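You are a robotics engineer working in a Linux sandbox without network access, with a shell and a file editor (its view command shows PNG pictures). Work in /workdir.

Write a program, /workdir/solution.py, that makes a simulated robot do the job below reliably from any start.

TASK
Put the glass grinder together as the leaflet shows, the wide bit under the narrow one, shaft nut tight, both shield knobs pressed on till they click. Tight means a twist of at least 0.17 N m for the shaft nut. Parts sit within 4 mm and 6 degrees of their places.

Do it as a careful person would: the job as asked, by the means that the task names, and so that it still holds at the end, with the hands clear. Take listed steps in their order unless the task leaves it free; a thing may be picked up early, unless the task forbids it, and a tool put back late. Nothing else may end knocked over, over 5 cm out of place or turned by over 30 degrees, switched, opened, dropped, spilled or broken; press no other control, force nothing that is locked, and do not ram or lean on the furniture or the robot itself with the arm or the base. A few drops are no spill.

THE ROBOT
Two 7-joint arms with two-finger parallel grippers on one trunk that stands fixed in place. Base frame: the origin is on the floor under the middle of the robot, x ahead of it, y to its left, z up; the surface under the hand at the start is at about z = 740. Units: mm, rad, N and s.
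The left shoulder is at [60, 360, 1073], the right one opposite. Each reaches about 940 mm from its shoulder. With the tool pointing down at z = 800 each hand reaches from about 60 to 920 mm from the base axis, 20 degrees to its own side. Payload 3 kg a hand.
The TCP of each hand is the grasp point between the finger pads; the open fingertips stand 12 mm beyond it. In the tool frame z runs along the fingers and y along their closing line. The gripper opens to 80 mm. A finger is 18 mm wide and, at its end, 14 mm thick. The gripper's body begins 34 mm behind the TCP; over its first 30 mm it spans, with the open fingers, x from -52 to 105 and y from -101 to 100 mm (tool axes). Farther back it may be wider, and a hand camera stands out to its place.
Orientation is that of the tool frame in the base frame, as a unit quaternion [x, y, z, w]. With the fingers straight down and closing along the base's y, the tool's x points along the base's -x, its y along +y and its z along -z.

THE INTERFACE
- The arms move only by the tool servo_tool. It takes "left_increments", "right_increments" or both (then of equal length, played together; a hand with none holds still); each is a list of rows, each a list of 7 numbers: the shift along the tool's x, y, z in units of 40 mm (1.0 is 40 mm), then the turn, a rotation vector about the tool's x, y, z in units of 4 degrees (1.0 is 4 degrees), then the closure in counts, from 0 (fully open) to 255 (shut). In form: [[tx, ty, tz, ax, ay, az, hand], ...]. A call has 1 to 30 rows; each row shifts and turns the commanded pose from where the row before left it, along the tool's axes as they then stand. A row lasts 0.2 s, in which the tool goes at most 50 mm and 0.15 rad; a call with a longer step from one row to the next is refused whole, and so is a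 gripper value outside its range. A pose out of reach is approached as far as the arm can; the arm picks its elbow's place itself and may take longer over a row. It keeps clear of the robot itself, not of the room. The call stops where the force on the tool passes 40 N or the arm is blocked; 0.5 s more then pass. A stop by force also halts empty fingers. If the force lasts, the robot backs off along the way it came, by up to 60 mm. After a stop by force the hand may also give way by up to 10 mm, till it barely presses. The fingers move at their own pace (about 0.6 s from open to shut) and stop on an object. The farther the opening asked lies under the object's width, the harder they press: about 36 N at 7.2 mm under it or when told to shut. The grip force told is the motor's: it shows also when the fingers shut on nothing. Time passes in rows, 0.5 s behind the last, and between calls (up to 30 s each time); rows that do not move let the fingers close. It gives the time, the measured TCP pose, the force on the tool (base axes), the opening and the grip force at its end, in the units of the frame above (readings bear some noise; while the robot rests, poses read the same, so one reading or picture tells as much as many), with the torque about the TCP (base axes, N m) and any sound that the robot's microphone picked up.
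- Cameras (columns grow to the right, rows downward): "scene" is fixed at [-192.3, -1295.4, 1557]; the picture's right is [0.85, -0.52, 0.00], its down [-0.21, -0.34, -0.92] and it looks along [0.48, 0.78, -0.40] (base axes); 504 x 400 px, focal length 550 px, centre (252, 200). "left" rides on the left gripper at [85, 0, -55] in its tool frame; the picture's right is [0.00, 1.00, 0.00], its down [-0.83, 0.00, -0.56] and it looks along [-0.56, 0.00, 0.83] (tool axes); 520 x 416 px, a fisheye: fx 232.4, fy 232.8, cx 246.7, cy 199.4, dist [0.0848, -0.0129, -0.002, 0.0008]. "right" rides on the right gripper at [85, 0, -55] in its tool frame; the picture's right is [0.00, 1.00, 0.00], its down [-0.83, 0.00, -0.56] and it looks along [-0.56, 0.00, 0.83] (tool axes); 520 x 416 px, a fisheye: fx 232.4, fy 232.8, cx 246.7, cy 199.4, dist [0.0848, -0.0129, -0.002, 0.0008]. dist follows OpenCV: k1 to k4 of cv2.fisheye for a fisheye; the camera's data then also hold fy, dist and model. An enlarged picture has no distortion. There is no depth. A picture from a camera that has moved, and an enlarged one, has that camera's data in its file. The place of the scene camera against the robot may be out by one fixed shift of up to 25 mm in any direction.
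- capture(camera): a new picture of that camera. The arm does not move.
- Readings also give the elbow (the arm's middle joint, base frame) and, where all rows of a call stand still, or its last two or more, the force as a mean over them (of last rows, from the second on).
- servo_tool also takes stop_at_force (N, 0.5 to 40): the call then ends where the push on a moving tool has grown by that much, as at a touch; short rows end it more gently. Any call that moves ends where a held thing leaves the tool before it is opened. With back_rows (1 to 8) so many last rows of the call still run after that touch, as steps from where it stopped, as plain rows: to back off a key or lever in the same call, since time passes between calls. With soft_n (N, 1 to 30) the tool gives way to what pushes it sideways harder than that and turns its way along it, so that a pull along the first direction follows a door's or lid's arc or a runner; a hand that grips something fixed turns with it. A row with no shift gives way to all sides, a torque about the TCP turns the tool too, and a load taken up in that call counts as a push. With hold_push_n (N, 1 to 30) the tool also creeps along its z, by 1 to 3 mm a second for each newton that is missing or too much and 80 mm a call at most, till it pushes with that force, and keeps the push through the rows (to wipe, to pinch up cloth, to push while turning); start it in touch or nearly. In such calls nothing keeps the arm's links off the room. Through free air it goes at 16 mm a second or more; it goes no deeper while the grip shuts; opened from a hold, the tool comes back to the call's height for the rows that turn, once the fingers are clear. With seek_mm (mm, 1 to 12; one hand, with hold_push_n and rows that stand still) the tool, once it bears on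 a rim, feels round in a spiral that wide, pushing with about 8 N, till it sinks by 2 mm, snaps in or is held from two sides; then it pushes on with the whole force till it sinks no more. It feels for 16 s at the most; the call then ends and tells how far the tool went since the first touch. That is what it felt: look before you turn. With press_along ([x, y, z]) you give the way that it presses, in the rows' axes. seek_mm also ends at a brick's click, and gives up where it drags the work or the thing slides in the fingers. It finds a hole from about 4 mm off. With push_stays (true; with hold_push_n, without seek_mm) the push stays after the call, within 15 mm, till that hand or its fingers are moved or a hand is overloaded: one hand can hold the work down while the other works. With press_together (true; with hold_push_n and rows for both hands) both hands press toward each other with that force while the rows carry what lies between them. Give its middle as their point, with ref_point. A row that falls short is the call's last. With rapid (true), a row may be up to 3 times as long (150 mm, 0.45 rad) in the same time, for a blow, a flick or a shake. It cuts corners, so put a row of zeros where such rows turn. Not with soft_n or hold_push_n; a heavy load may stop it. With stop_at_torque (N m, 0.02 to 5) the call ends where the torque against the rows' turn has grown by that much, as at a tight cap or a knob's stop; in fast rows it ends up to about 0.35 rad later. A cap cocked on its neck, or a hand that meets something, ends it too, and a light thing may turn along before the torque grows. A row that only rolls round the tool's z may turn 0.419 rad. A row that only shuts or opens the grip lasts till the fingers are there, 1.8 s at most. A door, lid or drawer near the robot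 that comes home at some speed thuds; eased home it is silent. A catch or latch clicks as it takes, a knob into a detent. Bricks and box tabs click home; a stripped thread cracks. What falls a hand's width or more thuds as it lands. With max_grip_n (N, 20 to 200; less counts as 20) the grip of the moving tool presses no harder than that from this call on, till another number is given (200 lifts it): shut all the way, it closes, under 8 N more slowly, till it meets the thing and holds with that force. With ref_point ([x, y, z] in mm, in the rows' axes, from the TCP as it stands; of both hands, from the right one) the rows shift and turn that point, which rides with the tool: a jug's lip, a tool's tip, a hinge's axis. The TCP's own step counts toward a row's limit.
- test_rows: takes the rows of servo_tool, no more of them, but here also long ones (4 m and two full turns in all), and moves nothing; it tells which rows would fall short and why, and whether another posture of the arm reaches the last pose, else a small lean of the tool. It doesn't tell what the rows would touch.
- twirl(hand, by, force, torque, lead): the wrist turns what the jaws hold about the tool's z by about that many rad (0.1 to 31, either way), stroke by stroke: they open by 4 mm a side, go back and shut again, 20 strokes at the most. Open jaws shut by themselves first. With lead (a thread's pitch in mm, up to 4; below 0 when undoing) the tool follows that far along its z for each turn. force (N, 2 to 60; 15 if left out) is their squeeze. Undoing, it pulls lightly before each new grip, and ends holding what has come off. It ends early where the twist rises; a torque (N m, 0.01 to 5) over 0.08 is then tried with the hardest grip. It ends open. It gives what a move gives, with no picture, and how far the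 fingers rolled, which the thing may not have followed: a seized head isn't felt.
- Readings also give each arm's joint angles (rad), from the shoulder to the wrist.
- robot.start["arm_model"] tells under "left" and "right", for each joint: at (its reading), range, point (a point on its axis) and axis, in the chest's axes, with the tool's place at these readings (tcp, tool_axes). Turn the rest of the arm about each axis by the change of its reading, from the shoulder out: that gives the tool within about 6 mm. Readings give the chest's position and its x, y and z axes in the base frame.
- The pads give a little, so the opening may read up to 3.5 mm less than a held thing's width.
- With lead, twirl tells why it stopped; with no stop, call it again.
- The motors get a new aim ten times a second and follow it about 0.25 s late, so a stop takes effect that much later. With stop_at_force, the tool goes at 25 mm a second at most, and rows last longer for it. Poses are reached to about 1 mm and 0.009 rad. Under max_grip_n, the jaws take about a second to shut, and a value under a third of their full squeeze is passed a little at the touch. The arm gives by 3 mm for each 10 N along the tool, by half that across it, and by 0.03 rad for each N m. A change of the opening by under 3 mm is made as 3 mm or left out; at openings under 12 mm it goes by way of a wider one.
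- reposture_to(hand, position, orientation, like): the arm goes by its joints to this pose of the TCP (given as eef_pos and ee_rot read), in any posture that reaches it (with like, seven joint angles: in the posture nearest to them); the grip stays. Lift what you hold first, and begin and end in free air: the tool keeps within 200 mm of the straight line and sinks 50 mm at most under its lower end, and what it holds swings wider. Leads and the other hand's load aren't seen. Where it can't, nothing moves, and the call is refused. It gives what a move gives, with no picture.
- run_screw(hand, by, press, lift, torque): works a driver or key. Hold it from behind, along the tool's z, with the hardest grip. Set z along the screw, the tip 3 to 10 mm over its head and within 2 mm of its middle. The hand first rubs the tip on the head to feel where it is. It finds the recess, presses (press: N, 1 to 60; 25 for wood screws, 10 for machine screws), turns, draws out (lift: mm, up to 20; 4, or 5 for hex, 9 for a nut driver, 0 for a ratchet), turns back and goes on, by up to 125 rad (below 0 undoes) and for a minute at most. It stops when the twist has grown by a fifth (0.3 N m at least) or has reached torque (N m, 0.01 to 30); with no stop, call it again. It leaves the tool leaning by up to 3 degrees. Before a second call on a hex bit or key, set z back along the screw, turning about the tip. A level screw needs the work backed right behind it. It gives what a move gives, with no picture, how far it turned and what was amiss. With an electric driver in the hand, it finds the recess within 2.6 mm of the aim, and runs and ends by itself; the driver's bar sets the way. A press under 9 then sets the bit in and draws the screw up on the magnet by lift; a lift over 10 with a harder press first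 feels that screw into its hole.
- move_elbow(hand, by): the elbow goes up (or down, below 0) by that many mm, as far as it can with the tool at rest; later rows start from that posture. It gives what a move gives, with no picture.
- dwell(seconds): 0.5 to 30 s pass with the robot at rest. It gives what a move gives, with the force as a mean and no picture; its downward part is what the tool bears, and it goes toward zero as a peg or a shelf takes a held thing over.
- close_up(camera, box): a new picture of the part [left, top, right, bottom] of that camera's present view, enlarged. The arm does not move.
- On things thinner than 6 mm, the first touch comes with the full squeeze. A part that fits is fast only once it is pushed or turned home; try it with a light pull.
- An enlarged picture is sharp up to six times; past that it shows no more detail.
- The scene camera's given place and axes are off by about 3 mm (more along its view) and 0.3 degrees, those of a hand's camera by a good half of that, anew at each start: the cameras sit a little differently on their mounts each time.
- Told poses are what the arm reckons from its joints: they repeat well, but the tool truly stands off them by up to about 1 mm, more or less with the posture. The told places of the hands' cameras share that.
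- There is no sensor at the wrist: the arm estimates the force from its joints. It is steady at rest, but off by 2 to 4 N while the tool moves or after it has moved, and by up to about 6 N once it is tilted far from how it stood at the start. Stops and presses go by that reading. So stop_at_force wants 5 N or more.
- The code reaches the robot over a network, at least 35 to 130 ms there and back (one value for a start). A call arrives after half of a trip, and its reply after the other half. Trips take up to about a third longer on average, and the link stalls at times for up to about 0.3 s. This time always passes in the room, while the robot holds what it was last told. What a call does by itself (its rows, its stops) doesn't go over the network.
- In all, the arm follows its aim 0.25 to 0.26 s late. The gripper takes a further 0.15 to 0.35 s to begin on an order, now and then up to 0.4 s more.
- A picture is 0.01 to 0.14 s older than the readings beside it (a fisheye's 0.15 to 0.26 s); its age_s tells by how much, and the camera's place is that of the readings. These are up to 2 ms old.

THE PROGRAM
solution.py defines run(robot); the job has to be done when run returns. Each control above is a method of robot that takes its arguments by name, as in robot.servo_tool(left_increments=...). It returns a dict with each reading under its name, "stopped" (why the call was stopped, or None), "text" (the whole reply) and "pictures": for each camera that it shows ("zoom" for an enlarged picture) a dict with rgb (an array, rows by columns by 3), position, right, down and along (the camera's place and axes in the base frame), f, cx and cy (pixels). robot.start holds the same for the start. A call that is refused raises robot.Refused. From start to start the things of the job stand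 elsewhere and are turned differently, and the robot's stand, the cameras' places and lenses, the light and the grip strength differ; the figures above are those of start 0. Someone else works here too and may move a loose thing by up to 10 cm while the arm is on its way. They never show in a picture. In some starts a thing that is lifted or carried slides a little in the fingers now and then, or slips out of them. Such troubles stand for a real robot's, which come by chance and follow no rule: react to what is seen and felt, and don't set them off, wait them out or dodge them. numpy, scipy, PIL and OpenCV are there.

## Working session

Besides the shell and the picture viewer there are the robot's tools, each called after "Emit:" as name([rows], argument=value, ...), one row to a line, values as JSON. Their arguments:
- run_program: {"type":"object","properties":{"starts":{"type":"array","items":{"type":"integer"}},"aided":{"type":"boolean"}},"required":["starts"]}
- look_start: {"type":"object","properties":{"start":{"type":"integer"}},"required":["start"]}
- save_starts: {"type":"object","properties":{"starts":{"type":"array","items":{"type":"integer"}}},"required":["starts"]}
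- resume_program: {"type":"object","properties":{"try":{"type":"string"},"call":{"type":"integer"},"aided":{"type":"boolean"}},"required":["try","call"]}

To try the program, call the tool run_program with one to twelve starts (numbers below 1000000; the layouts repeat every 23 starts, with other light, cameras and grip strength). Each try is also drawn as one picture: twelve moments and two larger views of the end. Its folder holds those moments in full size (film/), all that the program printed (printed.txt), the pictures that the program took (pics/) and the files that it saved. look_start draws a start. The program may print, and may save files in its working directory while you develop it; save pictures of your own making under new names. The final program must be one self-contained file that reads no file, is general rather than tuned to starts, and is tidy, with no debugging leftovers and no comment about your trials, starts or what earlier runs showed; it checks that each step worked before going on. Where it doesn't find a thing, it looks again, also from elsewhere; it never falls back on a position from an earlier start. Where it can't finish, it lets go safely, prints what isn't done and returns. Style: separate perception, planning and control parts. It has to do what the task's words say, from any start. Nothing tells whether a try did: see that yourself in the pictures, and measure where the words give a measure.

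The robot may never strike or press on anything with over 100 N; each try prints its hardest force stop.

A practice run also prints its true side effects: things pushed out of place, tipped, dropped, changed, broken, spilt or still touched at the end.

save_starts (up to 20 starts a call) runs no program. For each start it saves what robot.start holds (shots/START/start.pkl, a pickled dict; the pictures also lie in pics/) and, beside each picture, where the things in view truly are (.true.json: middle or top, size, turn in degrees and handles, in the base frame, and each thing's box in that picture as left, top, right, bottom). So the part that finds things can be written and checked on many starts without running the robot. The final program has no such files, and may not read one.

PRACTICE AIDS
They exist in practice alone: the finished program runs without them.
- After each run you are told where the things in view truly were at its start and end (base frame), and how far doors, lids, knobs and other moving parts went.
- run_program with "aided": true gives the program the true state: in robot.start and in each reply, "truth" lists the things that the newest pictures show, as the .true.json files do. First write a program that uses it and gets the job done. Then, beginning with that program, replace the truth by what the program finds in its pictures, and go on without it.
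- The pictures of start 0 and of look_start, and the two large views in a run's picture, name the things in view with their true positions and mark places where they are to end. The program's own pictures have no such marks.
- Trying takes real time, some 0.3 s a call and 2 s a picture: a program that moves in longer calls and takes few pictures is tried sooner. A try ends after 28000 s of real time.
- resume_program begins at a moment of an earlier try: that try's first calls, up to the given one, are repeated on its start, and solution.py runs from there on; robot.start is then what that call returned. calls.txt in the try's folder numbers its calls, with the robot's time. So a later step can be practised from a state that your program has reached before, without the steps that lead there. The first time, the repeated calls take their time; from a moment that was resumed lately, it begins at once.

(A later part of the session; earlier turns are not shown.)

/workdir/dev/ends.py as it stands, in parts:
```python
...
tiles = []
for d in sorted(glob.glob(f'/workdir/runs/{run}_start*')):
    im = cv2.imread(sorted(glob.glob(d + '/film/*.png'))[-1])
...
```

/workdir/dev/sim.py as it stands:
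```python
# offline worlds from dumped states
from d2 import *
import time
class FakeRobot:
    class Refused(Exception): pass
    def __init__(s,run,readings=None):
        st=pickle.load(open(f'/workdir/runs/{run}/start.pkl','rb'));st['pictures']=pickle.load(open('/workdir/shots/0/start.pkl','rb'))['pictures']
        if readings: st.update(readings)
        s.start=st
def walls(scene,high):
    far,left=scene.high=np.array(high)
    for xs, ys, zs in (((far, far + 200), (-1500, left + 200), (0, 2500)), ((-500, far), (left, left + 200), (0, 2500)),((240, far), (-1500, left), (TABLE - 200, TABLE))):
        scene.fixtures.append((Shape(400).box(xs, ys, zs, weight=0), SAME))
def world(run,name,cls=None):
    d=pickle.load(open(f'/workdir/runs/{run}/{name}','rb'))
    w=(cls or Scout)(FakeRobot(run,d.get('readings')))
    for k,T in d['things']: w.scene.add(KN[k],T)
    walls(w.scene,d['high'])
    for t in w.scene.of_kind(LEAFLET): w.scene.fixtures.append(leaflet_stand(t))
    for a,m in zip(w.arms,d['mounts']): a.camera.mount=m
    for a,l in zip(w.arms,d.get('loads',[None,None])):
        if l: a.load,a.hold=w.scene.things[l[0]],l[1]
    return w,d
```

View /workdir/runs/058_start120/film.png

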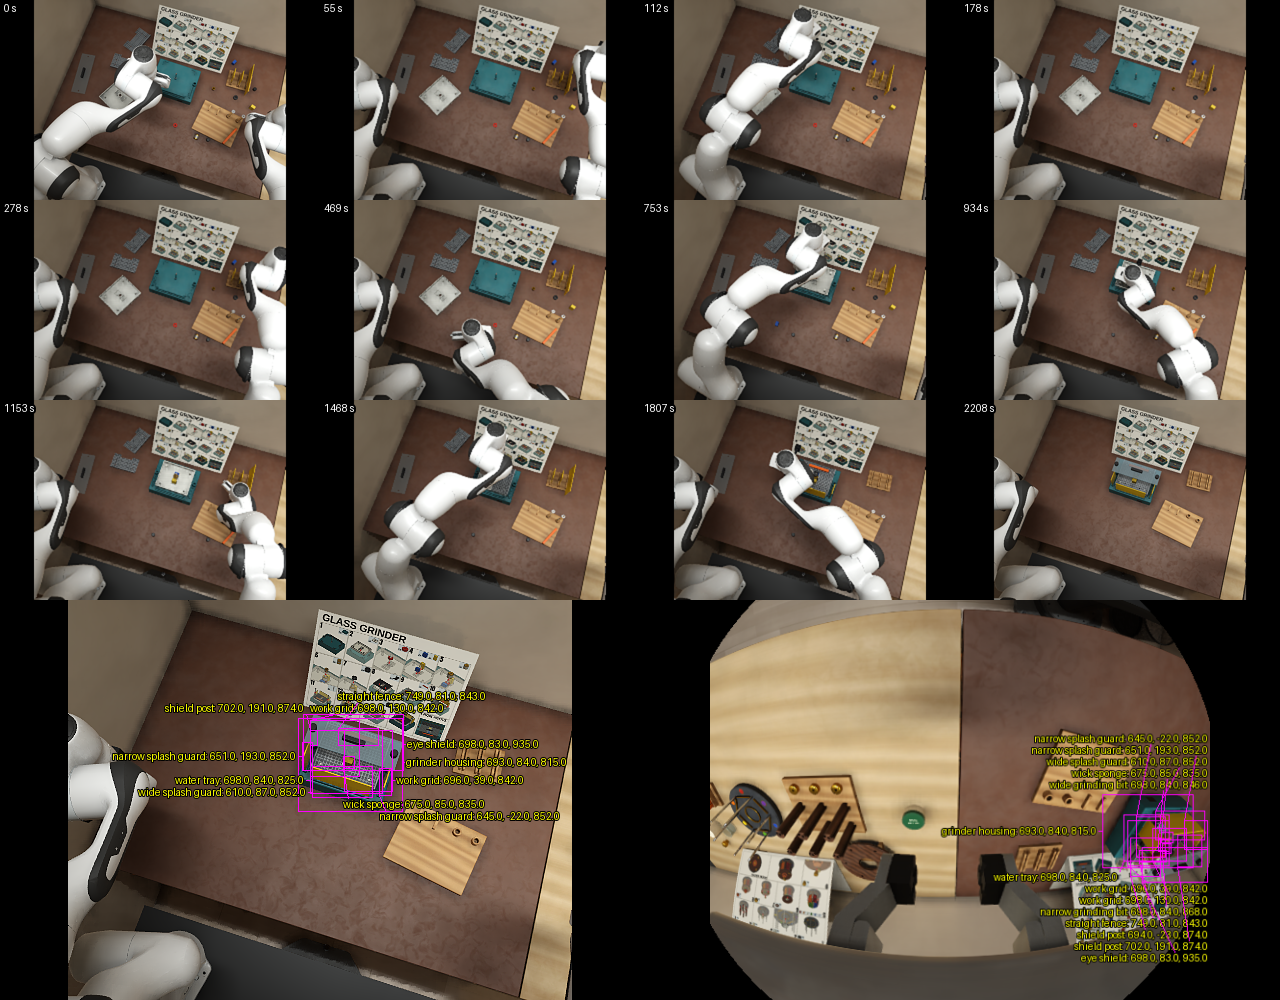

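View /tmp/m.png

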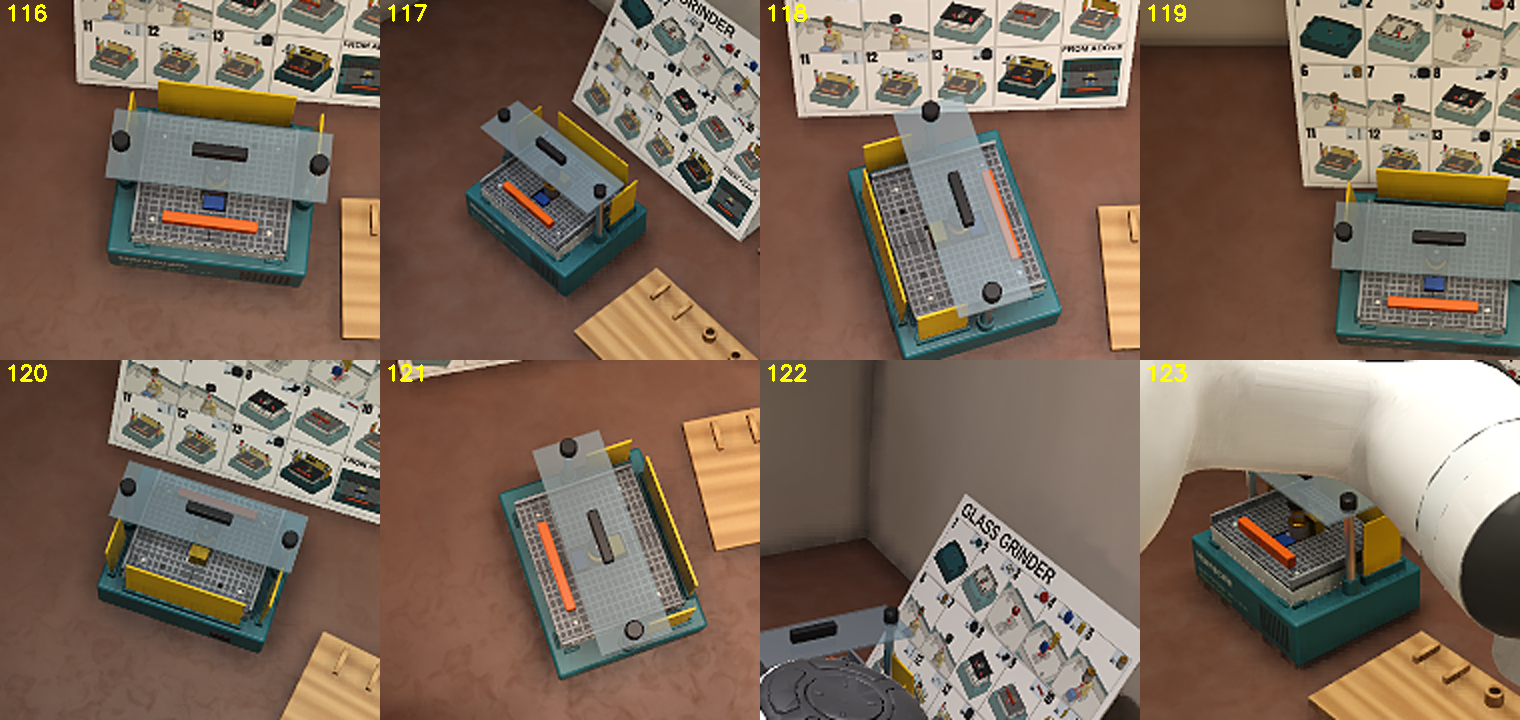

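```bash
cd /workdir/dev; cat > last4.py <<'EOF'
import sys, glob, cv2, numpy as np
# last4.py RUN N : the last N enlarged pictures of each start
run, n = sys.argv[1], int(sys.argv[2])
rows = []
for d in sorted(glob.glob(f'/workdir/runs/{run}_start*')):
    fs = sorted(glob.glob(d + '/pics/*.png'), key=lambda f: int(f.split('/')[-1].split('_')[0]))[-n:]
    ts = [cv2.resize(cv2.imread(f), (190, 170), interpolation=cv2.INTER_AREA) for f in fs]
    cv2.putText(ts[0], d.split('start')[-1], (5, 20), 0, 0.7, (0, 255, 255), 2)
    rows.append(np.hstack(ts))
cv2.imwrite('/tmp/m2.png', np.vstack(rows))
EOF
python3 last4.py 058 8; ls ../runs/058_start116/pics | wc -l; df -h /workdir | tail -1
```

```text
484
/dev/vda        252G   22G   60G  27% /
```

View /tmp/m2.png

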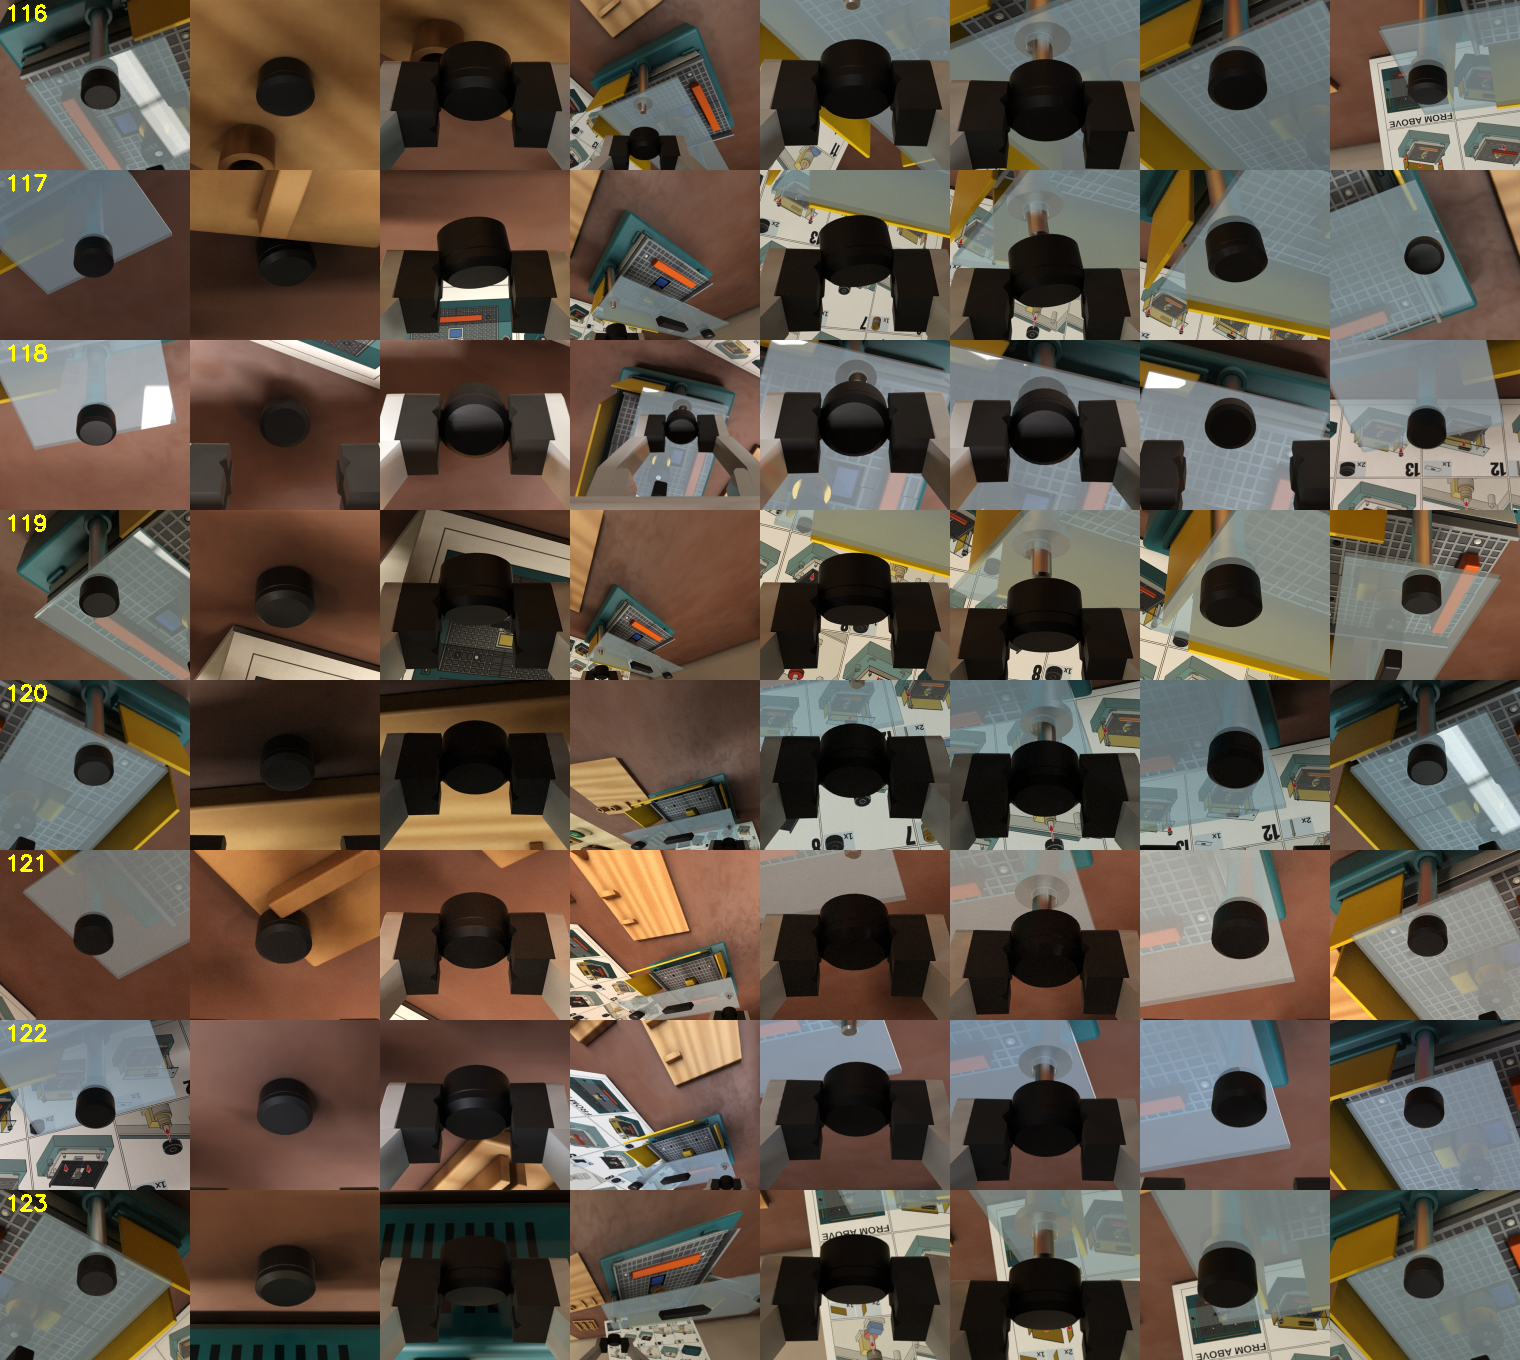

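Emit:
run_program(starts=[124,125,126,127,128,129,130,131])

```text
start 124: the program ran to its end; ended at 1786 s after 1092 calls; force stops 1, the hardest at 43 N; side effects: none; picture: runs/059_start124/film.png
truly, at the start (base frame, mm): grinder housing middle [654.0, 295.0, 815.0], turned -90.0 degrees; water tray middle [544.0, 540.0, 755.0], turned -178.0 degrees; work grid middle [714.0, 560.0, 748.0], turned 14.0 degrees; work grid middle [892.0, 617.0, 748.0], turned -5.0 degrees; shaft seal middle [785.0, 248.0, 744.0], turned -106.0 degrees; wide grinding bit middle [533.0, -1.0, 766.0], turned -113.0 degrees; narrow grinding bit middle [796.0, 167.0, 750.0], turned -94.0 degrees; wick sponge middle [510.0, -141.0, 761.0], turned 31.0 degrees; filler block middle [518.0, 287.0, 752.0], turned 78.0 degrees; straight fence middle [498.0, 137.0, 760.0], turned -14.0 degrees; wide splash guard middle [848.0, -100.0, 794.0], turned 9.0 degrees; narrow splash guard middle [834.0, -11.0, 794.0], turned 9.0 degrees; shield post middle [636.0, 5.0, 818.0], turned -88.0 degrees; narrow splash guard middle [841.0, -55.0, 794.0], turned 9.0 degrees; shield post middle [638.0, -50.0, 818.0], turned -88.0 degrees; eye shield middle [673.0, 774.0, 750.0], turned 161.0 degrees
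truly, at the end (base frame, mm): grinder housing middle [654.0, 295.0, 815.0], turned -90.0 degrees; water tray middle [649.0, 295.0, 825.0], turned 90.0 degrees; work grid middle [649.0, 340.0, 842.0], turned 90.0 degrees; work grid middle [650.0, 249.0, 842.0], turned -90.0 degrees; wide grinding bit middle [650.0, 295.0, 846.0], turned 44.0 degrees; narrow grinding bit middle [649.0, 295.0, 868.0], turned -116.0 degrees; wick sponge middle [672.0, 295.0, 835.0], turned 90.0 degrees; filler block middle [626.0, 295.0, 826.0], turned 90.0 degrees; straight fence middle [598.0, 294.0, 843.0], turned 91.0 degrees; wide splash guard middle [742.0, 296.0, 852.0], turned 90.0 degrees; narrow splash guard middle [698.0, 403.0, 852.0], turned -180.0 degrees; shield post middle [650.0, 188.0, 874.0], turned -131.0 degrees; narrow splash guard middle [700.0, 192.0, 852.0], turned 0.0 degrees; shield post middle [649.0, 402.0, 874.0], turned -59.0 degrees; eye shield middle [650.0, 295.0, 935.0], turned 90.0 degrees; shaft nut middle [649.0, 295.0, 884.0], turned 168.0 degrees
eye shield: the eye shield is not where it was
The grinder is put together.

start 125: the program ran to its end; ended at 1806 s after 1100 calls; force stops 0; side effects: none; picture: runs/059_start125/film.png
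truly, at the start (base frame, mm): grinder housing middle [676.0, 89.0, 815.0], turned -176.0 degrees; water tray middle [539.0, 293.0, 755.0], turned -177.0 degrees; work grid middle [755.0, 390.0, 748.0], turned 10.0 degrees; work grid middle [940.0, 475.0, 748.0], turned -149.0 degrees; shaft seal middle [615.0, -133.0, 758.0], turned -162.0 degrees; wide grinding bit middle [561.0, -318.0, 752.0], turned 8.0 degrees; narrow grinding bit middle [463.0, -37.0, 750.0], turned -44.0 degrees; wick sponge middle [528.0, -49.0, 761.0], turned -171.0 degrees; filler block middle [473.0, 127.0, 752.0], turned -6.0 degrees; straight fence middle [476.0, -144.0, 752.0], turned 48.0 degrees; wide splash guard middle [853.0, -244.0, 794.0], turned 6.0 degrees; narrow splash guard middle [844.0, -154.0, 794.0], turned 6.0 degrees; shield post middle [686.0, -205.0, 818.0], turned -90.0 degrees; narrow splash guard middle [849.0, -199.0, 794.0], turned 6.0 degrees; shield post middle [686.0, -260.0, 818.0], turned -90.0 degrees; eye shield middle [556.0, 556.0, 750.0], turned 128.0 degrees
truly, at the end (base frame, mm): grinder housing middle [676.0, 89.0, 815.0], turned -176.0 degrees; water tray middle [676.0, 94.0, 825.0], turned -176.0 degrees; work grid middle [722.0, 97.0, 842.0], turned 4.0 degrees; work grid middle [631.0, 91.0, 842.0], turned -176.0 degrees; shaft seal middle [675.0, 94.0, 830.0], turned -137.0 degrees; wide grinding bit middle [676.0, 94.0, 846.0], turned -154.0 degrees; narrow grinding bit middle [676.0, 94.0, 868.0], turned -16.0 degrees; wick sponge middle [678.0, 72.0, 835.0], turned -176.0 degrees; filler block middle [675.0, 117.0, 826.0], turned -175.0 degrees; straight fence middle [672.0, 146.0, 843.0], turned 4.0 degrees; wide splash guard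 middle [683.0, 4.0, 852.0], turned 4.0 degrees; narrow splash guard middle [784.0, 53.0, 852.0], turned 94.0 degrees; shield post middle [782.0, 102.0, 874.0], turned -12.0 degrees; narrow splash guard middle [572.0, 36.0, 852.0], turned -86.0 degrees; shield post middle [569.0, 86.0, 874.0], turned -56.0 degrees; eye shield middle [675.0, 95.0, 935.0], turned 5.0 degrees
The grinder is put together.

start 126: the program ran to its end; ended at 2252 s after 1278 calls; force stops 0; side effects: none; picture: runs/059_start126/film.png
truly, at the start (base frame, mm): grinder housing middle [594.0, 211.0, 815.0], turned -10.0 degrees; water tray middle [562.0, 441.0, 755.0], turned -86.0 degrees; work grid middle [730.0, 466.0, 748.0], turned 5.0 degrees; work grid middle [922.0, 511.0, 748.0], turned -155.0 degrees; shaft seal middle [777.0, 100.0, 744.0], turned -1.0 degrees; wide grinding bit middle [734.0, -236.0, 752.0], turned 170.0 degrees; narrow grinding bit middle [693.0, -136.0, 750.0], turned -168.0 degrees; wick sponge middle [800.0, -20.0, 761.0], turned -3.0 degrees; filler block middle [818.0, -265.0, 752.0], turned -155.0 degrees; straight fence middle [451.0, -139.0, 746.0], turned -19.0 degrees; wide splash guard middle [851.0, -194.0, 794.0], turned 3.0 degrees; narrow splash guard middle [846.0, -104.0, 794.0], turned 3.0 degrees; shield post middle [654.0, -132.0, 818.0], turned -85.0 degrees; narrow splash guard middle [848.0, -149.0, 794.0], turned 3.0 degrees; shield post middle [659.0, -187.0, 818.0], turned -85.0 degrees; eye shield middle [658.0, 662.0, 750.0], turned -21.0 degrees
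truly, at the end (base frame, mm): grinder housing middle [594.0, 211.0, 815.0], turned -10.0 degrees; water tray middle [593.0, 206.0, 825.0], turned 169.0 degrees; work grid middle [549.0, 214.0, 842.0], turned 169.0 degrees; work grid middle [637.0, 198.0, 842.0], turned -11.0 degrees; shaft seal middle [593.0, 206.0, 830.0], turned -3.0 degrees; wide grinding bit middle [593.0, 206.0, 846.0], turned 147.0 degrees; narrow grinding bit middle [593.0, 206.0, 868.0], turned 11.0 degrees; wick sponge middle [597.0, 228.0, 835.0], turned -11.0 degrees; filler block middle [589.0, 183.0, 826.0], turned 169.0 degrees; straight fence middle [583.0, 155.0, 843.0], turned -11.0 degrees; wide splash guard middle [609.0, 292.0, 852.0], turned -10.0 degrees; narrow splash guard middle [707.0, 236.0, 852.0], turned 80.0 degrees; shield post middle [488.0, 225.0, 874.0], turned -54.0 degrees; narrow splash guard middle [499.0, 274.0, 852.0], turned 80.0 degrees; shield post middle [699.0, 187.0, 874.0], turned 4.0 degrees; eye shield middle [594.0, 205.0, 935.0], turned -11.0 degrees
water tray: the water tray is not where it was
filler block: the filler block is not in the fingers
wick sponge: the wick sponge is not where it was
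wick sponge: the wick sponge has slid in the fingers
wick sponge: the wick sponge has slid in the fingers
wick sponge: the wick sponge has slid in the fingers
eye shield: the eye shield has slid in the fingers
shield knob: the shield knob is not in the fingers
shield knob: the shield knob has slid in the fingers
shield knob: the shield knob has slid in the fingers
The grinder is put together.

start 127: the program ran to its end; ended at 1742 s after 1071 calls; force stops 0; side effects: none; picture: runs/059_start127/film.png
truly, at the start (base frame, mm): grinder housing middle [680.0, 298.0, 815.0], turned -3.0 degrees; water tray middle [520.0, 545.0, 755.0], turned 14.0 degrees; work grid middle [708.0, 499.0, 748.0], turned -13.0 degrees; work grid middle [901.0, 580.0, 748.0], turned -153.0 degrees; shaft seal middle [604.0, -12.0, 758.0], turned 84.0 degrees; wide grinding bit middle [728.0, 87.0, 752.0], turned -19.0 degrees; narrow grinding bit middle [522.0, 263.0, 750.0], turned -8.0 degrees; wick sponge middle [508.0, -92.0, 761.0], turned -127.0 degrees; filler block middle [653.0, -156.0, 752.0], turned 170.0 degrees; straight fence middle [878.0, -154.0, 752.0], turned 18.0 degrees; wide splash guard middle [822.0, -85.0, 794.0], turned 6.0 degrees; narrow splash guard middle [812.0, 5.0, 794.0], turned 6.0 degrees; shield post middle [675.0, -30.0, 818.0], turned -90.0 degrees; narrow splash guard middle [817.0, -40.0, 794.0], turned 6.0 degrees; shield post middle [675.0, -85.0, 818.0], turned -90.0 degrees; eye shield middle [597.0, 755.0, 750.0], turned 164.0 degrees
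truly, at the end (base frame, mm): grinder housing middle [680.0, 298.0, 815.0], turned -3.0 degrees; water tray middle [680.0, 293.0, 825.0], turned -3.0 degrees; work grid middle [634.0, 296.0, 842.0], turned 177.0 degrees; work grid middle [726.0, 291.0, 842.0], turned -4.0 degrees; shaft seal middle [680.0, 293.0, 830.0], turned 61.0 degrees; wide grinding bit middle [680.0, 293.0, 846.0], turned -117.0 degrees; narrow grinding bit middle [680.0, 293.0, 868.0], turned 4.0 degrees; wick sponge middle [681.0, 315.0, 835.0], turned -3.0 degrees; filler block middle [679.0, 271.0, 826.0], turned -3.0 degrees; straight fence middle [677.0, 242.0, 843.0], turned -3.0 degrees; wide splash guard middle [684.0, 383.0, 852.0], turned 177.0 degrees; narrow splash guard middle [579.0, 348.0, 852.0], turned 87.0 degrees; shield post middle [787.0, 287.0, 874.0], turned -63.0 degrees; narrow splash guard middle [790.0, 337.0, 852.0], turned 87.0 degrees; shield post middle [573.0, 298.0, 874.0], turned -6.0 degrees; eye shield middle [679.0, 293.0, 935.0], turned 177.0 degrees
filler block: the filler block is not where it was
shield knob: the shield knob has slid in the fingers
The grinder is put together.

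start 128: the program ran to its end; ended at 1956 s after 1184 calls; force stops 0; side effects: none; picture: runs/059_start128/film.png
truly, at the start (base frame, mm): grinder housing middle [655.0, 80.0, 815.0], turned -90.0 degrees; water tray middle [560.0, 326.0, 755.0], turned -153.0 degrees; work grid middle [768.0, 333.0, 748.0], turned 6.0 degrees; work grid middle [896.0, 396.0, 748.0], turned -2.0 degrees; shaft seal middle [452.0, -5.0, 744.0], turned 107.0 degrees; wide grinding bit middle [649.0, -324.0, 752.0], turned 153.0 degrees; narrow grinding bit middle [574.0, -362.0, 750.0], turned -96.0 degrees; wick sponge middle [796.0, 117.0, 761.0], turned 53.0 degrees; filler block middle [650.0, -63.0, 752.0], turned 86.0 degrees; straight fence middle [490.0, -296.0, 754.0], turned 179.0 degrees; wide splash guard middle [828.0, -315.0, 794.0], turned -19.0 degrees; narrow splash guard middle [857.0, -230.0, 794.0], turned -19.0 degrees; shield post middle [675.0, -230.0, 818.0], turned -90.0 degrees; narrow splash guard middle [842.0, -272.0, 794.0], turned -19.0 degrees; shield post middle [675.0, -285.0, 818.0], turned -90.0 degrees; eye shield middle [785.0, 581.0, 750.0], turned 23.0 degrees
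truly, at the end (base frame, mm): grinder housing middle [655.0, 80.0, 815.0], turned -90.0 degrees; water tray middle [649.0, 81.0, 825.0], turned -90.0 degrees; work grid middle [650.0, 126.0, 842.0], turned 89.0 degrees; work grid middle [649.0, 36.0, 842.0], turned -91.0 degrees; shaft seal middle [650.0, 80.0, 830.0], turned 114.0 degrees; wide grinding bit middle [650.0, 81.0, 846.0], turned 68.0 degrees; narrow grinding bit middle [650.0, 81.0, 868.0], turned -85.0 degrees; wick sponge middle [672.0, 81.0, 835.0], turned 89.0 degrees; filler block middle [627.0, 81.0, 826.0], turned 90.0 degrees; straight fence middle [597.0, 82.0, 843.0], turned -91.0 degrees; wide splash guard middle [740.0, 80.0, 852.0], turned 90.0 degrees; narrow splash guard middle [699.0, 183.0, 852.0], turned 0.0 degrees; shield post middle [650.0, 187.0, 874.0], turned -12.0 degrees; narrow splash guard middle [700.0, -24.0, 852.0], turned 0.0 degrees; shield post middle [650.0, -27.0, 874.0], turned -90.0 degrees; eye shield middle [649.0, 79.0, 935.0], turned -90.0 degrees
The grinder is put together.

start 129: the program ran to its end; ended at 1490 s after 828 calls; force stops 0; side effects: none; picture: runs/059_start129/film.png
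truly, at the start (base frame, mm): grinder housing middle [625.0, 191.0, 815.0], turned 91.0 degrees; water tray middle [565.0, 461.0, 755.0], turned -84.0 degrees; work grid middle [726.0, 422.0, 748.0], turned 5.0 degrees; work grid middle [822.0, 580.0, 748.0], turned -74.0 degrees; shaft seal middle [427.0, -55.0, 744.0], turned -139.0 degrees; wide grinding bit middle [841.0, -249.0, 752.0], turned -167.0 degrees; narrow grinding bit middle [509.0, -144.0, 750.0], turned 135.0 degrees; wick sponge middle [485.0, 10.0, 761.0], turned 99.0 degrees; filler block middle [770.0, 210.0, 752.0], turned 20.0 degrees; straight fence middle [745.0, 2.0, 746.0], turned -95.0 degrees; wide splash guard middle [821.0, -187.0, 794.0], turned -5.0 degrees; narrow splash guard middle [829.0, -97.0, 794.0], turned -5.0 degrees; shield post middle [689.0, -120.0, 818.0], turned -90.0 degrees; narrow splash guard middle [825.0, -142.0, 794.0], turned -5.0 degrees; shield post middle [689.0, -175.0, 818.0], turned -90.0 degrees; eye shield middle [565.0, 659.0, 750.0], turned -16.0 degrees
truly, at the end (base frame, mm): grinder housing middle [623.0, 191.0, 815.0], turned 91.0 degrees; water tray middle [628.0, 192.0, 825.0], turned -89.0 degrees; work grid middle [627.0, 237.0, 842.0], turned 91.0 degrees; work grid middle [629.0, 146.0, 842.0], turned -89.0 degrees; shaft seal middle [628.0, 191.0, 830.0], turned -113.0 degrees; wide grinding bit middle [628.0, 191.0, 846.0], turned 113.0 degrees; narrow grinding bit middle [628.0, 191.0, 868.0], turned 143.0 degrees; wick sponge middle [605.0, 192.0, 835.0], turned 90.0 degrees; filler block middle [651.0, 192.0, 826.0], turned 91.0 degrees; straight fence middle [817.0, -5.0, 746.0], turned -87.0 degrees; wide splash guard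 middle [821.0, -187.0, 794.0], turned -5.0 degrees; narrow splash guard middle [829.0, -97.0, 794.0], turned -5.0 degrees; shield post middle [689.0, -120.0, 818.0], turned -90.0 degrees; narrow splash guard middle [825.0, -142.0, 794.0], turned -5.0 degrees; shield post middle [689.0, -175.0, 818.0], turned -90.0 degrees; eye shield middle [565.0, 659.0, 750.0], turned -16.0 degrees
filler block: the filler block has slid in the fingers
fence: the fence is not in the fingers
fence: no hand can get at the fence
fence: no hand can get at the fence
fence: no hand can get at the fence
fence: no hand can get at the fence
fence: no hand can get at the fence
fence: no hand can get at the fence
fence: no hand can get at the fence
fence: no hand can get at the fence
fence: no hand can get at the fence
fence: no hand can get at the fence
fence: no hand can get at the fence
fence: no hand can get at the fence
fence: no hand can get at the fence
Not done: fence, wide guard, narrow guard, narrow guard, shield post, shield post, eye shield, shield knob, shield knob

start 130: the program ran to its end; ended at 1938 s after 1154 calls; force stops 0; side effects: none; picture: runs/059_start130/film.png
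truly, at the start (base frame, mm): grinder housing middle [677.0, 188.0, 815.0], turned -92.0 degrees; water tray middle [543.0, 444.0, 755.0], turned -118.0 degrees; work grid middle [759.0, 472.0, 748.0], turned -16.0 degrees; work grid middle [917.0, 541.0, 748.0], turned -88.0 degrees; shaft seal middle [457.0, 131.0, 744.0], turned 121.0 degrees; wide grinding bit middle [750.0, 21.0, 752.0], turned 158.0 degrees; narrow grinding bit middle [804.0, -50.0, 750.0], turned -78.0 degrees; wick sponge middle [622.0, 46.0, 762.0], turned 95.0 degrees; filler block middle [860.0, -239.0, 752.0], turned 180.0 degrees; straight fence middle [477.0, 27.0, 752.0], turned -61.0 degrees; wide splash guard middle [829.0, -186.0, 794.0], turned 2.0 degrees; narrow splash guard middle [826.0, -96.0, 794.0], turned 2.0 degrees; shield post middle [675.0, -130.0, 818.0], turned -90.0 degrees; narrow splash guard middle [827.0, -141.0, 794.0], turned 2.0 degrees; shield post middle [675.0, -185.0, 818.0], turned -90.0 degrees; eye shield middle [602.0, 656.0, 750.0], turned 11.0 degrees
truly, at the end (base frame, mm): grinder housing middle [677.0, 188.0, 815.0], turned -92.0 degrees; water tray middle [673.0, 189.0, 825.0], turned 88.0 degrees; work grid middle [675.0, 234.0, 842.0], turned 88.0 degrees; work grid middle [671.0, 144.0, 842.0], turned -93.0 degrees; shaft seal middle [672.0, 189.0, 830.0], turned 134.0 degrees; wide grinding bit middle [672.0, 189.0, 846.0], turned 72.0 degrees; narrow grinding bit middle [672.0, 189.0, 868.0], turned -50.0 degrees; wick sponge middle [695.0, 188.0, 835.0], turned 88.0 degrees; filler block middle [650.0, 190.0, 826.0], turned 88.0 degrees; straight fence middle [622.0, 191.0, 843.0], turned -92.0 degrees; wide splash guard middle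 [762.0, 185.0, 852.0], turned -92.0 degrees; narrow splash guard middle [726.0, 294.0, 852.0], turned -2.0 degrees; shield post middle [676.0, 296.0, 874.0], turned -45.0 degrees; narrow splash guard middle [718.0, 80.0, 852.0], turned -2.0 degrees; shield post middle [668.0, 82.0, 874.0], turned -75.0 degrees; eye shield middle [672.0, 188.0, 935.0], turned -92.0 degrees
water tray: the water tray is not where it was
wick sponge: the wick sponge has slipped
wick sponge: the wick sponge has slid in the fingers
wide guard: the wide guard has slid in the fingers
The grinder is put together.

start 131: the program ran to its end; ended at 2166 s after 1246 calls; force stops 1, the hardest at 40 N; side effects: none; picture: runs/059_start131/film.png
truly, at the start (base frame, mm): grinder housing middle [622.0, 182.0, 815.0], turned -89.0 degrees; water tray middle [503.0, 450.0, 755.0], turned -136.0 degrees; work grid middle [735.0, 459.0, 748.0], turned -156.0 degrees; work grid middle [902.0, 557.0, 748.0], turned 36.0 degrees; shaft seal middle [781.0, -267.0, 744.0], turned -63.0 degrees; wide grinding bit middle [495.0, -218.0, 752.0], turned -22.0 degrees; narrow grinding bit middle [735.0, 34.0, 750.0], turned 78.0 degrees; wick sponge middle [495.0, 139.0, 761.0], turned -45.0 degrees; filler block middle [901.0, -148.0, 752.0], turned 81.0 degrees; straight fence middle [649.0, -283.0, 752.0], turned 109.0 degrees; wide splash guard middle [815.0, -183.0, 794.0], turned 0.0 degrees; narrow splash guard middle [815.0, -93.0, 794.0], turned 0.0 degrees; shield post middle [659.0, -128.0, 818.0], turned -89.0 degrees; narrow splash guard middle [815.0, -138.0, 794.0], turned 0.0 degrees; shield post middle [661.0, -183.0, 818.0], turned -89.0 degrees; eye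 shield middle [643.0, 696.0, 750.0], turned -160.0 degrees
truly, at the end (base frame, mm): grinder housing middle [622.0, 182.0, 815.0], turned -89.0 degrees; water tray middle [616.0, 183.0, 825.0], turned 91.0 degrees; work grid middle [616.0, 228.0, 842.0], turned 91.0 degrees; work grid middle [618.0, 137.0, 842.0], turned -89.0 degrees; shaft seal middle [617.0, 182.0, 830.0], turned 11.0 degrees; wide grinding bit middle [617.0, 182.0, 846.0], turned 112.0 degrees; narrow grinding bit middle [616.0, 182.0, 868.0], turned 84.0 degrees; wick sponge middle [639.0, 183.0, 835.0], turned 91.0 degrees; filler block middle [594.0, 183.0, 826.0], turned -90.0 degrees; straight fence middle [565.0, 181.0, 843.0], turned -89.0 degrees; wide splash guard middle [705.0, 183.0, 852.0], turned 91.0 degrees; narrow splash guard middle [666.0, 285.0, 852.0], turned 1.0 degrees; shield post middle [615.0, 289.0, 874.0], turned -176.0 degrees; narrow splash guard middle [669.0, 79.0, 852.0], turned 1.0 degrees; shield post middle [618.0, 75.0, 874.0], turned -117.0 degrees; eye shield middle [617.0, 183.0, 935.0], turned 91.0 degrees
narrow guard: the narrow guard is not where it was
narrow guard: the narrow guard is not where it was
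The grinder is put together.
```

```bash
cd /workdir/dev; cat pc.py; cat t22.py; ls ../runs/059_start129/pics | wc -l; grep -n "FENCE" ../src/*.py | head -20
```

```text
import sys, glob, cv2, numpy as np
# pc.py RUN cols size from to [step] : the clean build's enlarged pictures, by picture number
run, cols, size, a, b = sys.argv[1], *map(int, sys.argv[2:6]); step = int(sys.argv[6]) if len(sys.argv) > 6 else 1
fs = sorted((int(f.split('/')[-1].split('_')[0]), f) for f in glob.glob(f'/workdir/runs/{run}/pics/*_zoom.png'))
tiles = []
for n, f in [x for x in fs if a <= x[0] <= b][::step]:
    im = cv2.imread(f); im = (255 * (im / 255.) ** .75).astype(np.uint8)[::-1, ::-1]
    t = cv2.resize(im, (size, size), interpolation=cv2.INTER_AREA); cv2.putText(t, str(n), (4, 18), 0, 0.6, (255, 255, 255), 2); tiles.append(t)
while len(tiles) % cols: tiles.append(np.zeros_like(tiles[0]))
cv2.imwrite('/tmp/m.png', np.vstack([np.hstack(tiles[i:i + cols]) for i in range(0, len(tiles), cols)]))
from sim import *
from job import *
def tl(tool): 
    l,y=lean_and_yaw(tool);return '%s yaw %.0f lean %.0f'%(tool[:3,3].round(),y,np.degrees(length(l)))
def desc(r): return r and ('%.1f'%r.cost,r.pick.arm.name,tl(r.pick.tool),'rest '+tl(r.rest.tool) if r.rest else 'handover' if r.take else 'drag '+tl(r.drag.tool) if r.drag else 'direct '+tl(r.place.tool))
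def settled(kind, pose):
    ups = [(lie @ twin)[2, :3] for lie in kind.lies for twin in kind.symmetries]
    up = pose[:3, :3] @ max(ups, key=lambda up: up @ pose[2, :3])
    rotation = turn(unit(np.cross(up, Z)), angle_between(up, Z)) @ frame(pose[:3, :3], 0)
    return kind.resting(rotation, *carry(pose, kind.shape.centre)[:2], TABLE)
def tag(r): return r.pick.arm.name[0]+('r' if r.rest else 'h' if r.take else 'd' if r.drag else '')+'%.0f'%r.cost
def bring(w,th,tags,depth=0):
    r=w.route_for(None,th);group=None
    if not r and not depth:
        room=plan_room(w.arms,th,w.slidable(),w.scene)
        if not room: tags.append('NOROOM');return
        group,way,bl=room;w.reserved+=displaced(group,0)+displaced(group,way)
        for b in bl: tags.append('['+b.kind.name.split()[-1]);bring(w,b,tags,1)
        tags.append('%s%s'%(group[0].kind.name,way[:2].round().astype(int).tolist()))
        for t in group: t.pose=moved(t.pose,way)
        r=w.route_for(None,th)
    if r: tags.append(tag(r));th.pose=settled(th.kind,r.rest.part)
    else: tags.append('FAIL')
    if group:
        if not plan_slide(w.arms,group,-way,w.obstacles(*group)): tags.append('NOBACK')
        for t in group: t.pose=moved(t.pose,-way)
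def plan_all(run,name,verbose=False,w=None):
    w=w or world(run,name,Job)[0];out=[];imagined={}
    for step in w.steps:
        th=next((t for t in w.loose(step.kind) if t not in imagined),None);t=time.time()
        if th is None: continue
        if th.kind.can_be_set_down:
            bodies=w.scene.fixtures+[(t.kind.shape,imagined.get(t,t.pose)) for t in w.scene.things if t is not th]
            if not w.route_for(step,th,bodies):
                tags=[];bring(w,th,tags);out.append('OUT-%s:%s(%.0fs)'%(step.name.split()[-1],'>'.join(tags).replace(' ',''),time.time()-t))
        imagined[th]=w.seat_of(step)
    for step in w.steps:
        t=time.time();tags=[]
        if not w.loose(step.kind): out.append(step.name+':MISSING');continue
        for k in range(4):
            rs=[(w.route_for(step,th),th) for th in w.loose(step.kind)];ok=[x for x in rs if x[0]]
            if not ok: tags.append('NONE');th=rs[0][1];break
            r,th=min(ok,key=lambda x:x[0].cost)
            if verbose: print(step.name,desc(r))
            tags.append(tag(r))
            if r.rest: th.pose=settled(th.kind,r.rest.part)
            elif r.drag: th.pose=r.drag.part
            else: break
        if step.short: tags.append('regrip' if plan_regrip(w.arms,step,w.seat_of(step),Space(w.obstacles(th))) else 'NOREGRIP')
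        th.pose=w.seat_of(step);w.placed[step]=th
        out.append('%s:%s%s'%(step.name.split()[-1],'>'.join(tags),'(%.0fs)'%(time.time()-t) if time.time()-t>15 else ''))
    print(run,' '.join(out),flush=True)
if __name__=='__main__':
    for run in sys.argv[1:]: plan_all(run,'scene.pkl')
368
../src/parts.py:258:FENCE = Kind("fence", fence_shape(), "orange", [SAME, ROUND_ABOUT], [SAME, ON_BACK, OVER], is_slim=True, pinches=[
../src/parts.py:309:        Step("fence", FENCE, shift(0, -52, 91), 8, [(grid, (40 * a, -52)) for a, grid in zip(SIDES, grids)]),
../src/plan.py:417:    for start in starts if not best.pick and kind in (FENCE, POST, NARROW_GUARD) else ():
../src/scout.py:14:LOOSE_KINDS = [TRAY, GRID, GRID, SHIELD, FENCE, SEAL, FILLER, SPONGE, WIDE_BIT, NARROW_BIT, NUT, KNOB, KNOB]
../src/survey.py:261:    if kind is not FENCE:
```

View /workdir/runs/059_start129/film.png

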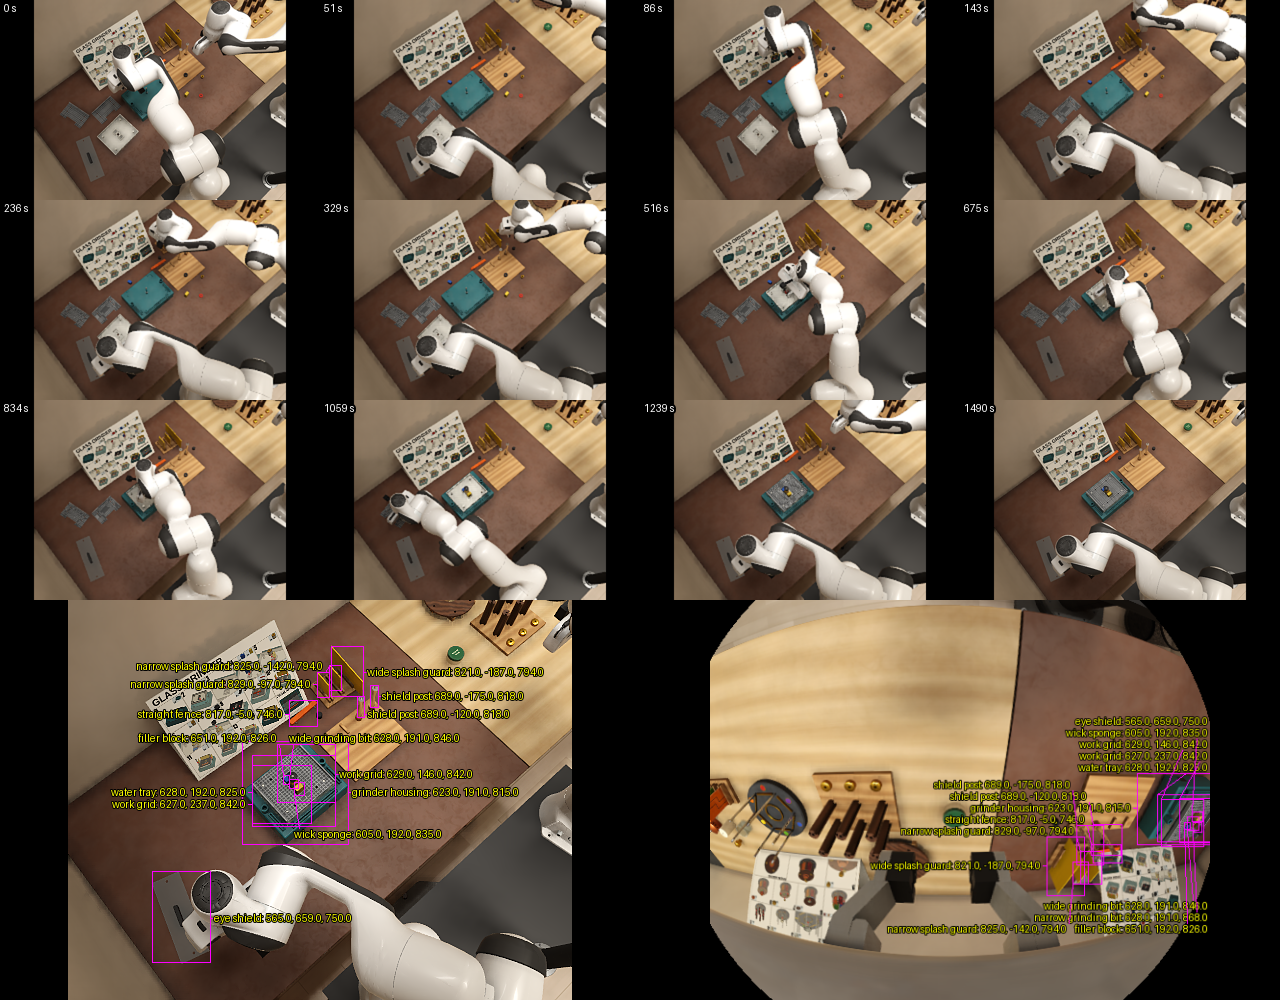

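```bash
cd /workdir/dev; ls ../runs/059_start129/pics | grep png | sed -n '128,185p' | tr '\n' ' '; python3 pc.py 059_start129 8 190 128 175; sed -n 250,262p ../src/parts.py; grep -n "def fence_shape" -A8 ../src/parts.py; grep -n "def leaflet_stand" -A10 ../src/*.py; grep -n "^LEAFLET" -A3 ../src/parts.py
```

```text
638_zoom.png 648_zoom.png 649_zoom.png 653_zoom.png 654_zoom.png 655_zoom.png 659_zoom.png 660_zoom.png 672_zoom.png 675_zoom.png 679_zoom.png 689_zoom.png 694_zoom.png 695_zoom.png 699_zoom.png 711_zoom.png 714_zoom.png 722_zoom.png 737_zoom.png 744_zoom.png 747_zoom.png 750_zoom.png 753_zoom.png 756_zoom.png 759_zoom.png 763_zoom.png 766_zoom.png 770_zoom.png 775_zoom.png 779_zoom.png 782_zoom.png 785_zoom.png 789_zoom.png 794_zoom.png 798_zoom.png 802_zoom.png 806_zoom.png 810_zoom.png 814_zoom.png 818_zoom.png 822_zoom.png 826_zoom.png 830_zoom.png 835_zoom.png 839_zoom.png 843_zoom.png 847_zoom.png 851_zoom.png 855_zoom.png 859_zoom.png 863_zoom.png 867_zoom.png 871_zoom.png 876_zoom.png 880_zoom.png 884_zoom.png 888_zoom.png KNOB = round_kind("shield knob", knob_shape(), "black", [SAME], [SAME, ON_END, OVER])
POST = Kind("shield post", post_shape(), "grey", lies=[SAME, turn(Y, 88.5)], is_round=True, coloured=0.0,
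            pinches=[Pinch(shift(0, 0, 60), 12, (0, 50), bulge=12)])
FILLER = block_kind("filler block", "blue", 24, 16, 25, 1)
SPONGE = block_kind("wick sponge", "yellow", 24, 16, 42, 1.5, squeeze=3.5)
GUARD_LIES = [turn(X, 2.5), ON_BACK, turn(X, 2.5) @ ON_END]
WIDE_GUARD, NARROW_GUARD = (block_kind(name, "yellow", width, 3, 85, 0.5, GUARD_LIES, is_slim=True, wobble=5.0)
                            for name, width in (("wide guard", 160), ("narrow guard", 56)))
FENCE = Kind("fence", fence_shape(), "orange", [SAME, ROUND_ABOUT], [SAME, ON_BACK, OVER], is_slim=True, pinches=[
    Pinch(shift(0, 0, 16), 12, (55, 8)), Pinch(shift(0, 0, 16) @ ON_BACK, 16, (36, 6))])

# The holders, and what stands in them when the kit is laid out.
LOADS = {BOARD: [(POST, (0, 27.5, 14)), (POST, (0, -27.5, 14))],
84:def fence_shape():
85-    shape = bar_shape()
86-    for a in SIDES:
87-        shape.turned([(0, 0), (2.75, 0), (2.75, 8), (0, 8)], (40 * a, 0))
88-    return shape
89-
90-
91-def post_shape():
92-    return Shape(1.5).turned([(0, 0), (5, 0), (6, 1), (6, 112), (9, 112), (9, 116), (3, 116), (3, 127.2), (2.2, 128), (0, 128)])
../src/survey.py:119:def leaflet_stand(leaflet):
../src/survey.py-120-    """A body that fills the room under the leaflet."""
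../src/survey.py-121-    stand = Shape(20)
../src/survey.py-122-    for height in range(50, 251, 50):
../src/survey.py-123-        stand.box((0.58 * height + 6, 200), (-170, 170), (0, height), weight=0)
../src/survey.py-124-    return stand, flat_pose(*leaflet.pose[:2, 3], TABLE, heading(leaflet.pose[:3, 1]) - 90)
../src/survey.py-125-
../src/survey.py-126-
../src/survey.py-127-def likely_spots(scene, kind, views, rise, floors):
../src/survey.py-128-    """Where the colour of a thing gathers in about its size, rise above the table or a floor; the likeliest first."""
../src/survey.py-129-    size = min(kind.shape.radius / 3, np.sort(np.ptp(kind.shape.bounds, axis=0))[1] / 2)
233:LEAFLET = Kind("leaflet", Shape(6).box((0, 4), (-210, 210), (5, 302), foot=1), "white", lies=[turn(Y, 30)])
234-HOUSING = Kind("housing", housing_shape(), "teal", bears=True, pinches=[
235-    Pinch(shift(0, 0, 122) @ turn(Z, yaw), 8, (0, 26)) for yaw in range(0, 180, 30)])
236-BOARD = Kind("board", board_shape(), "wood", bears=True, pinches=[
```

View /tmp/m.png

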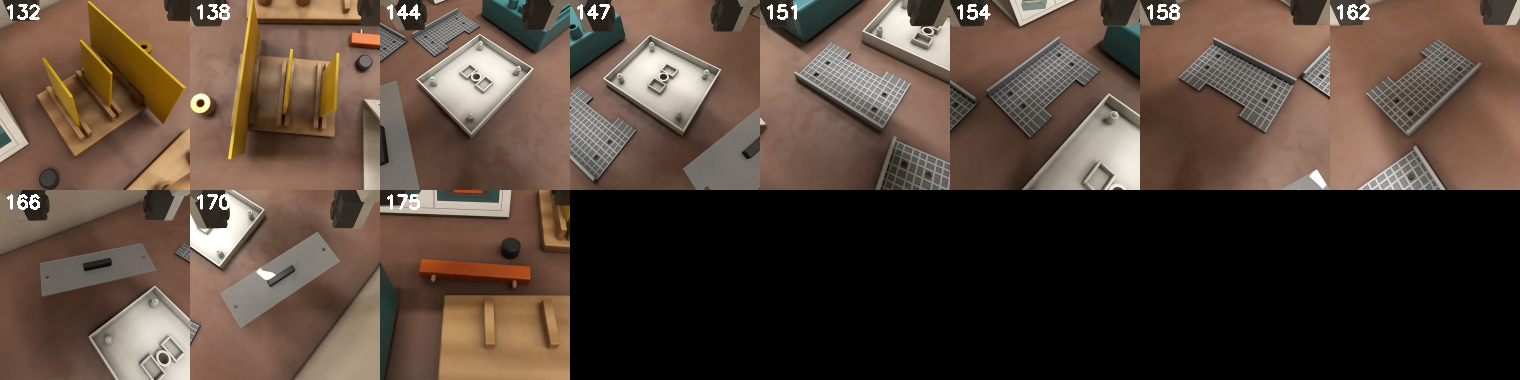

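View /tmp/m.png

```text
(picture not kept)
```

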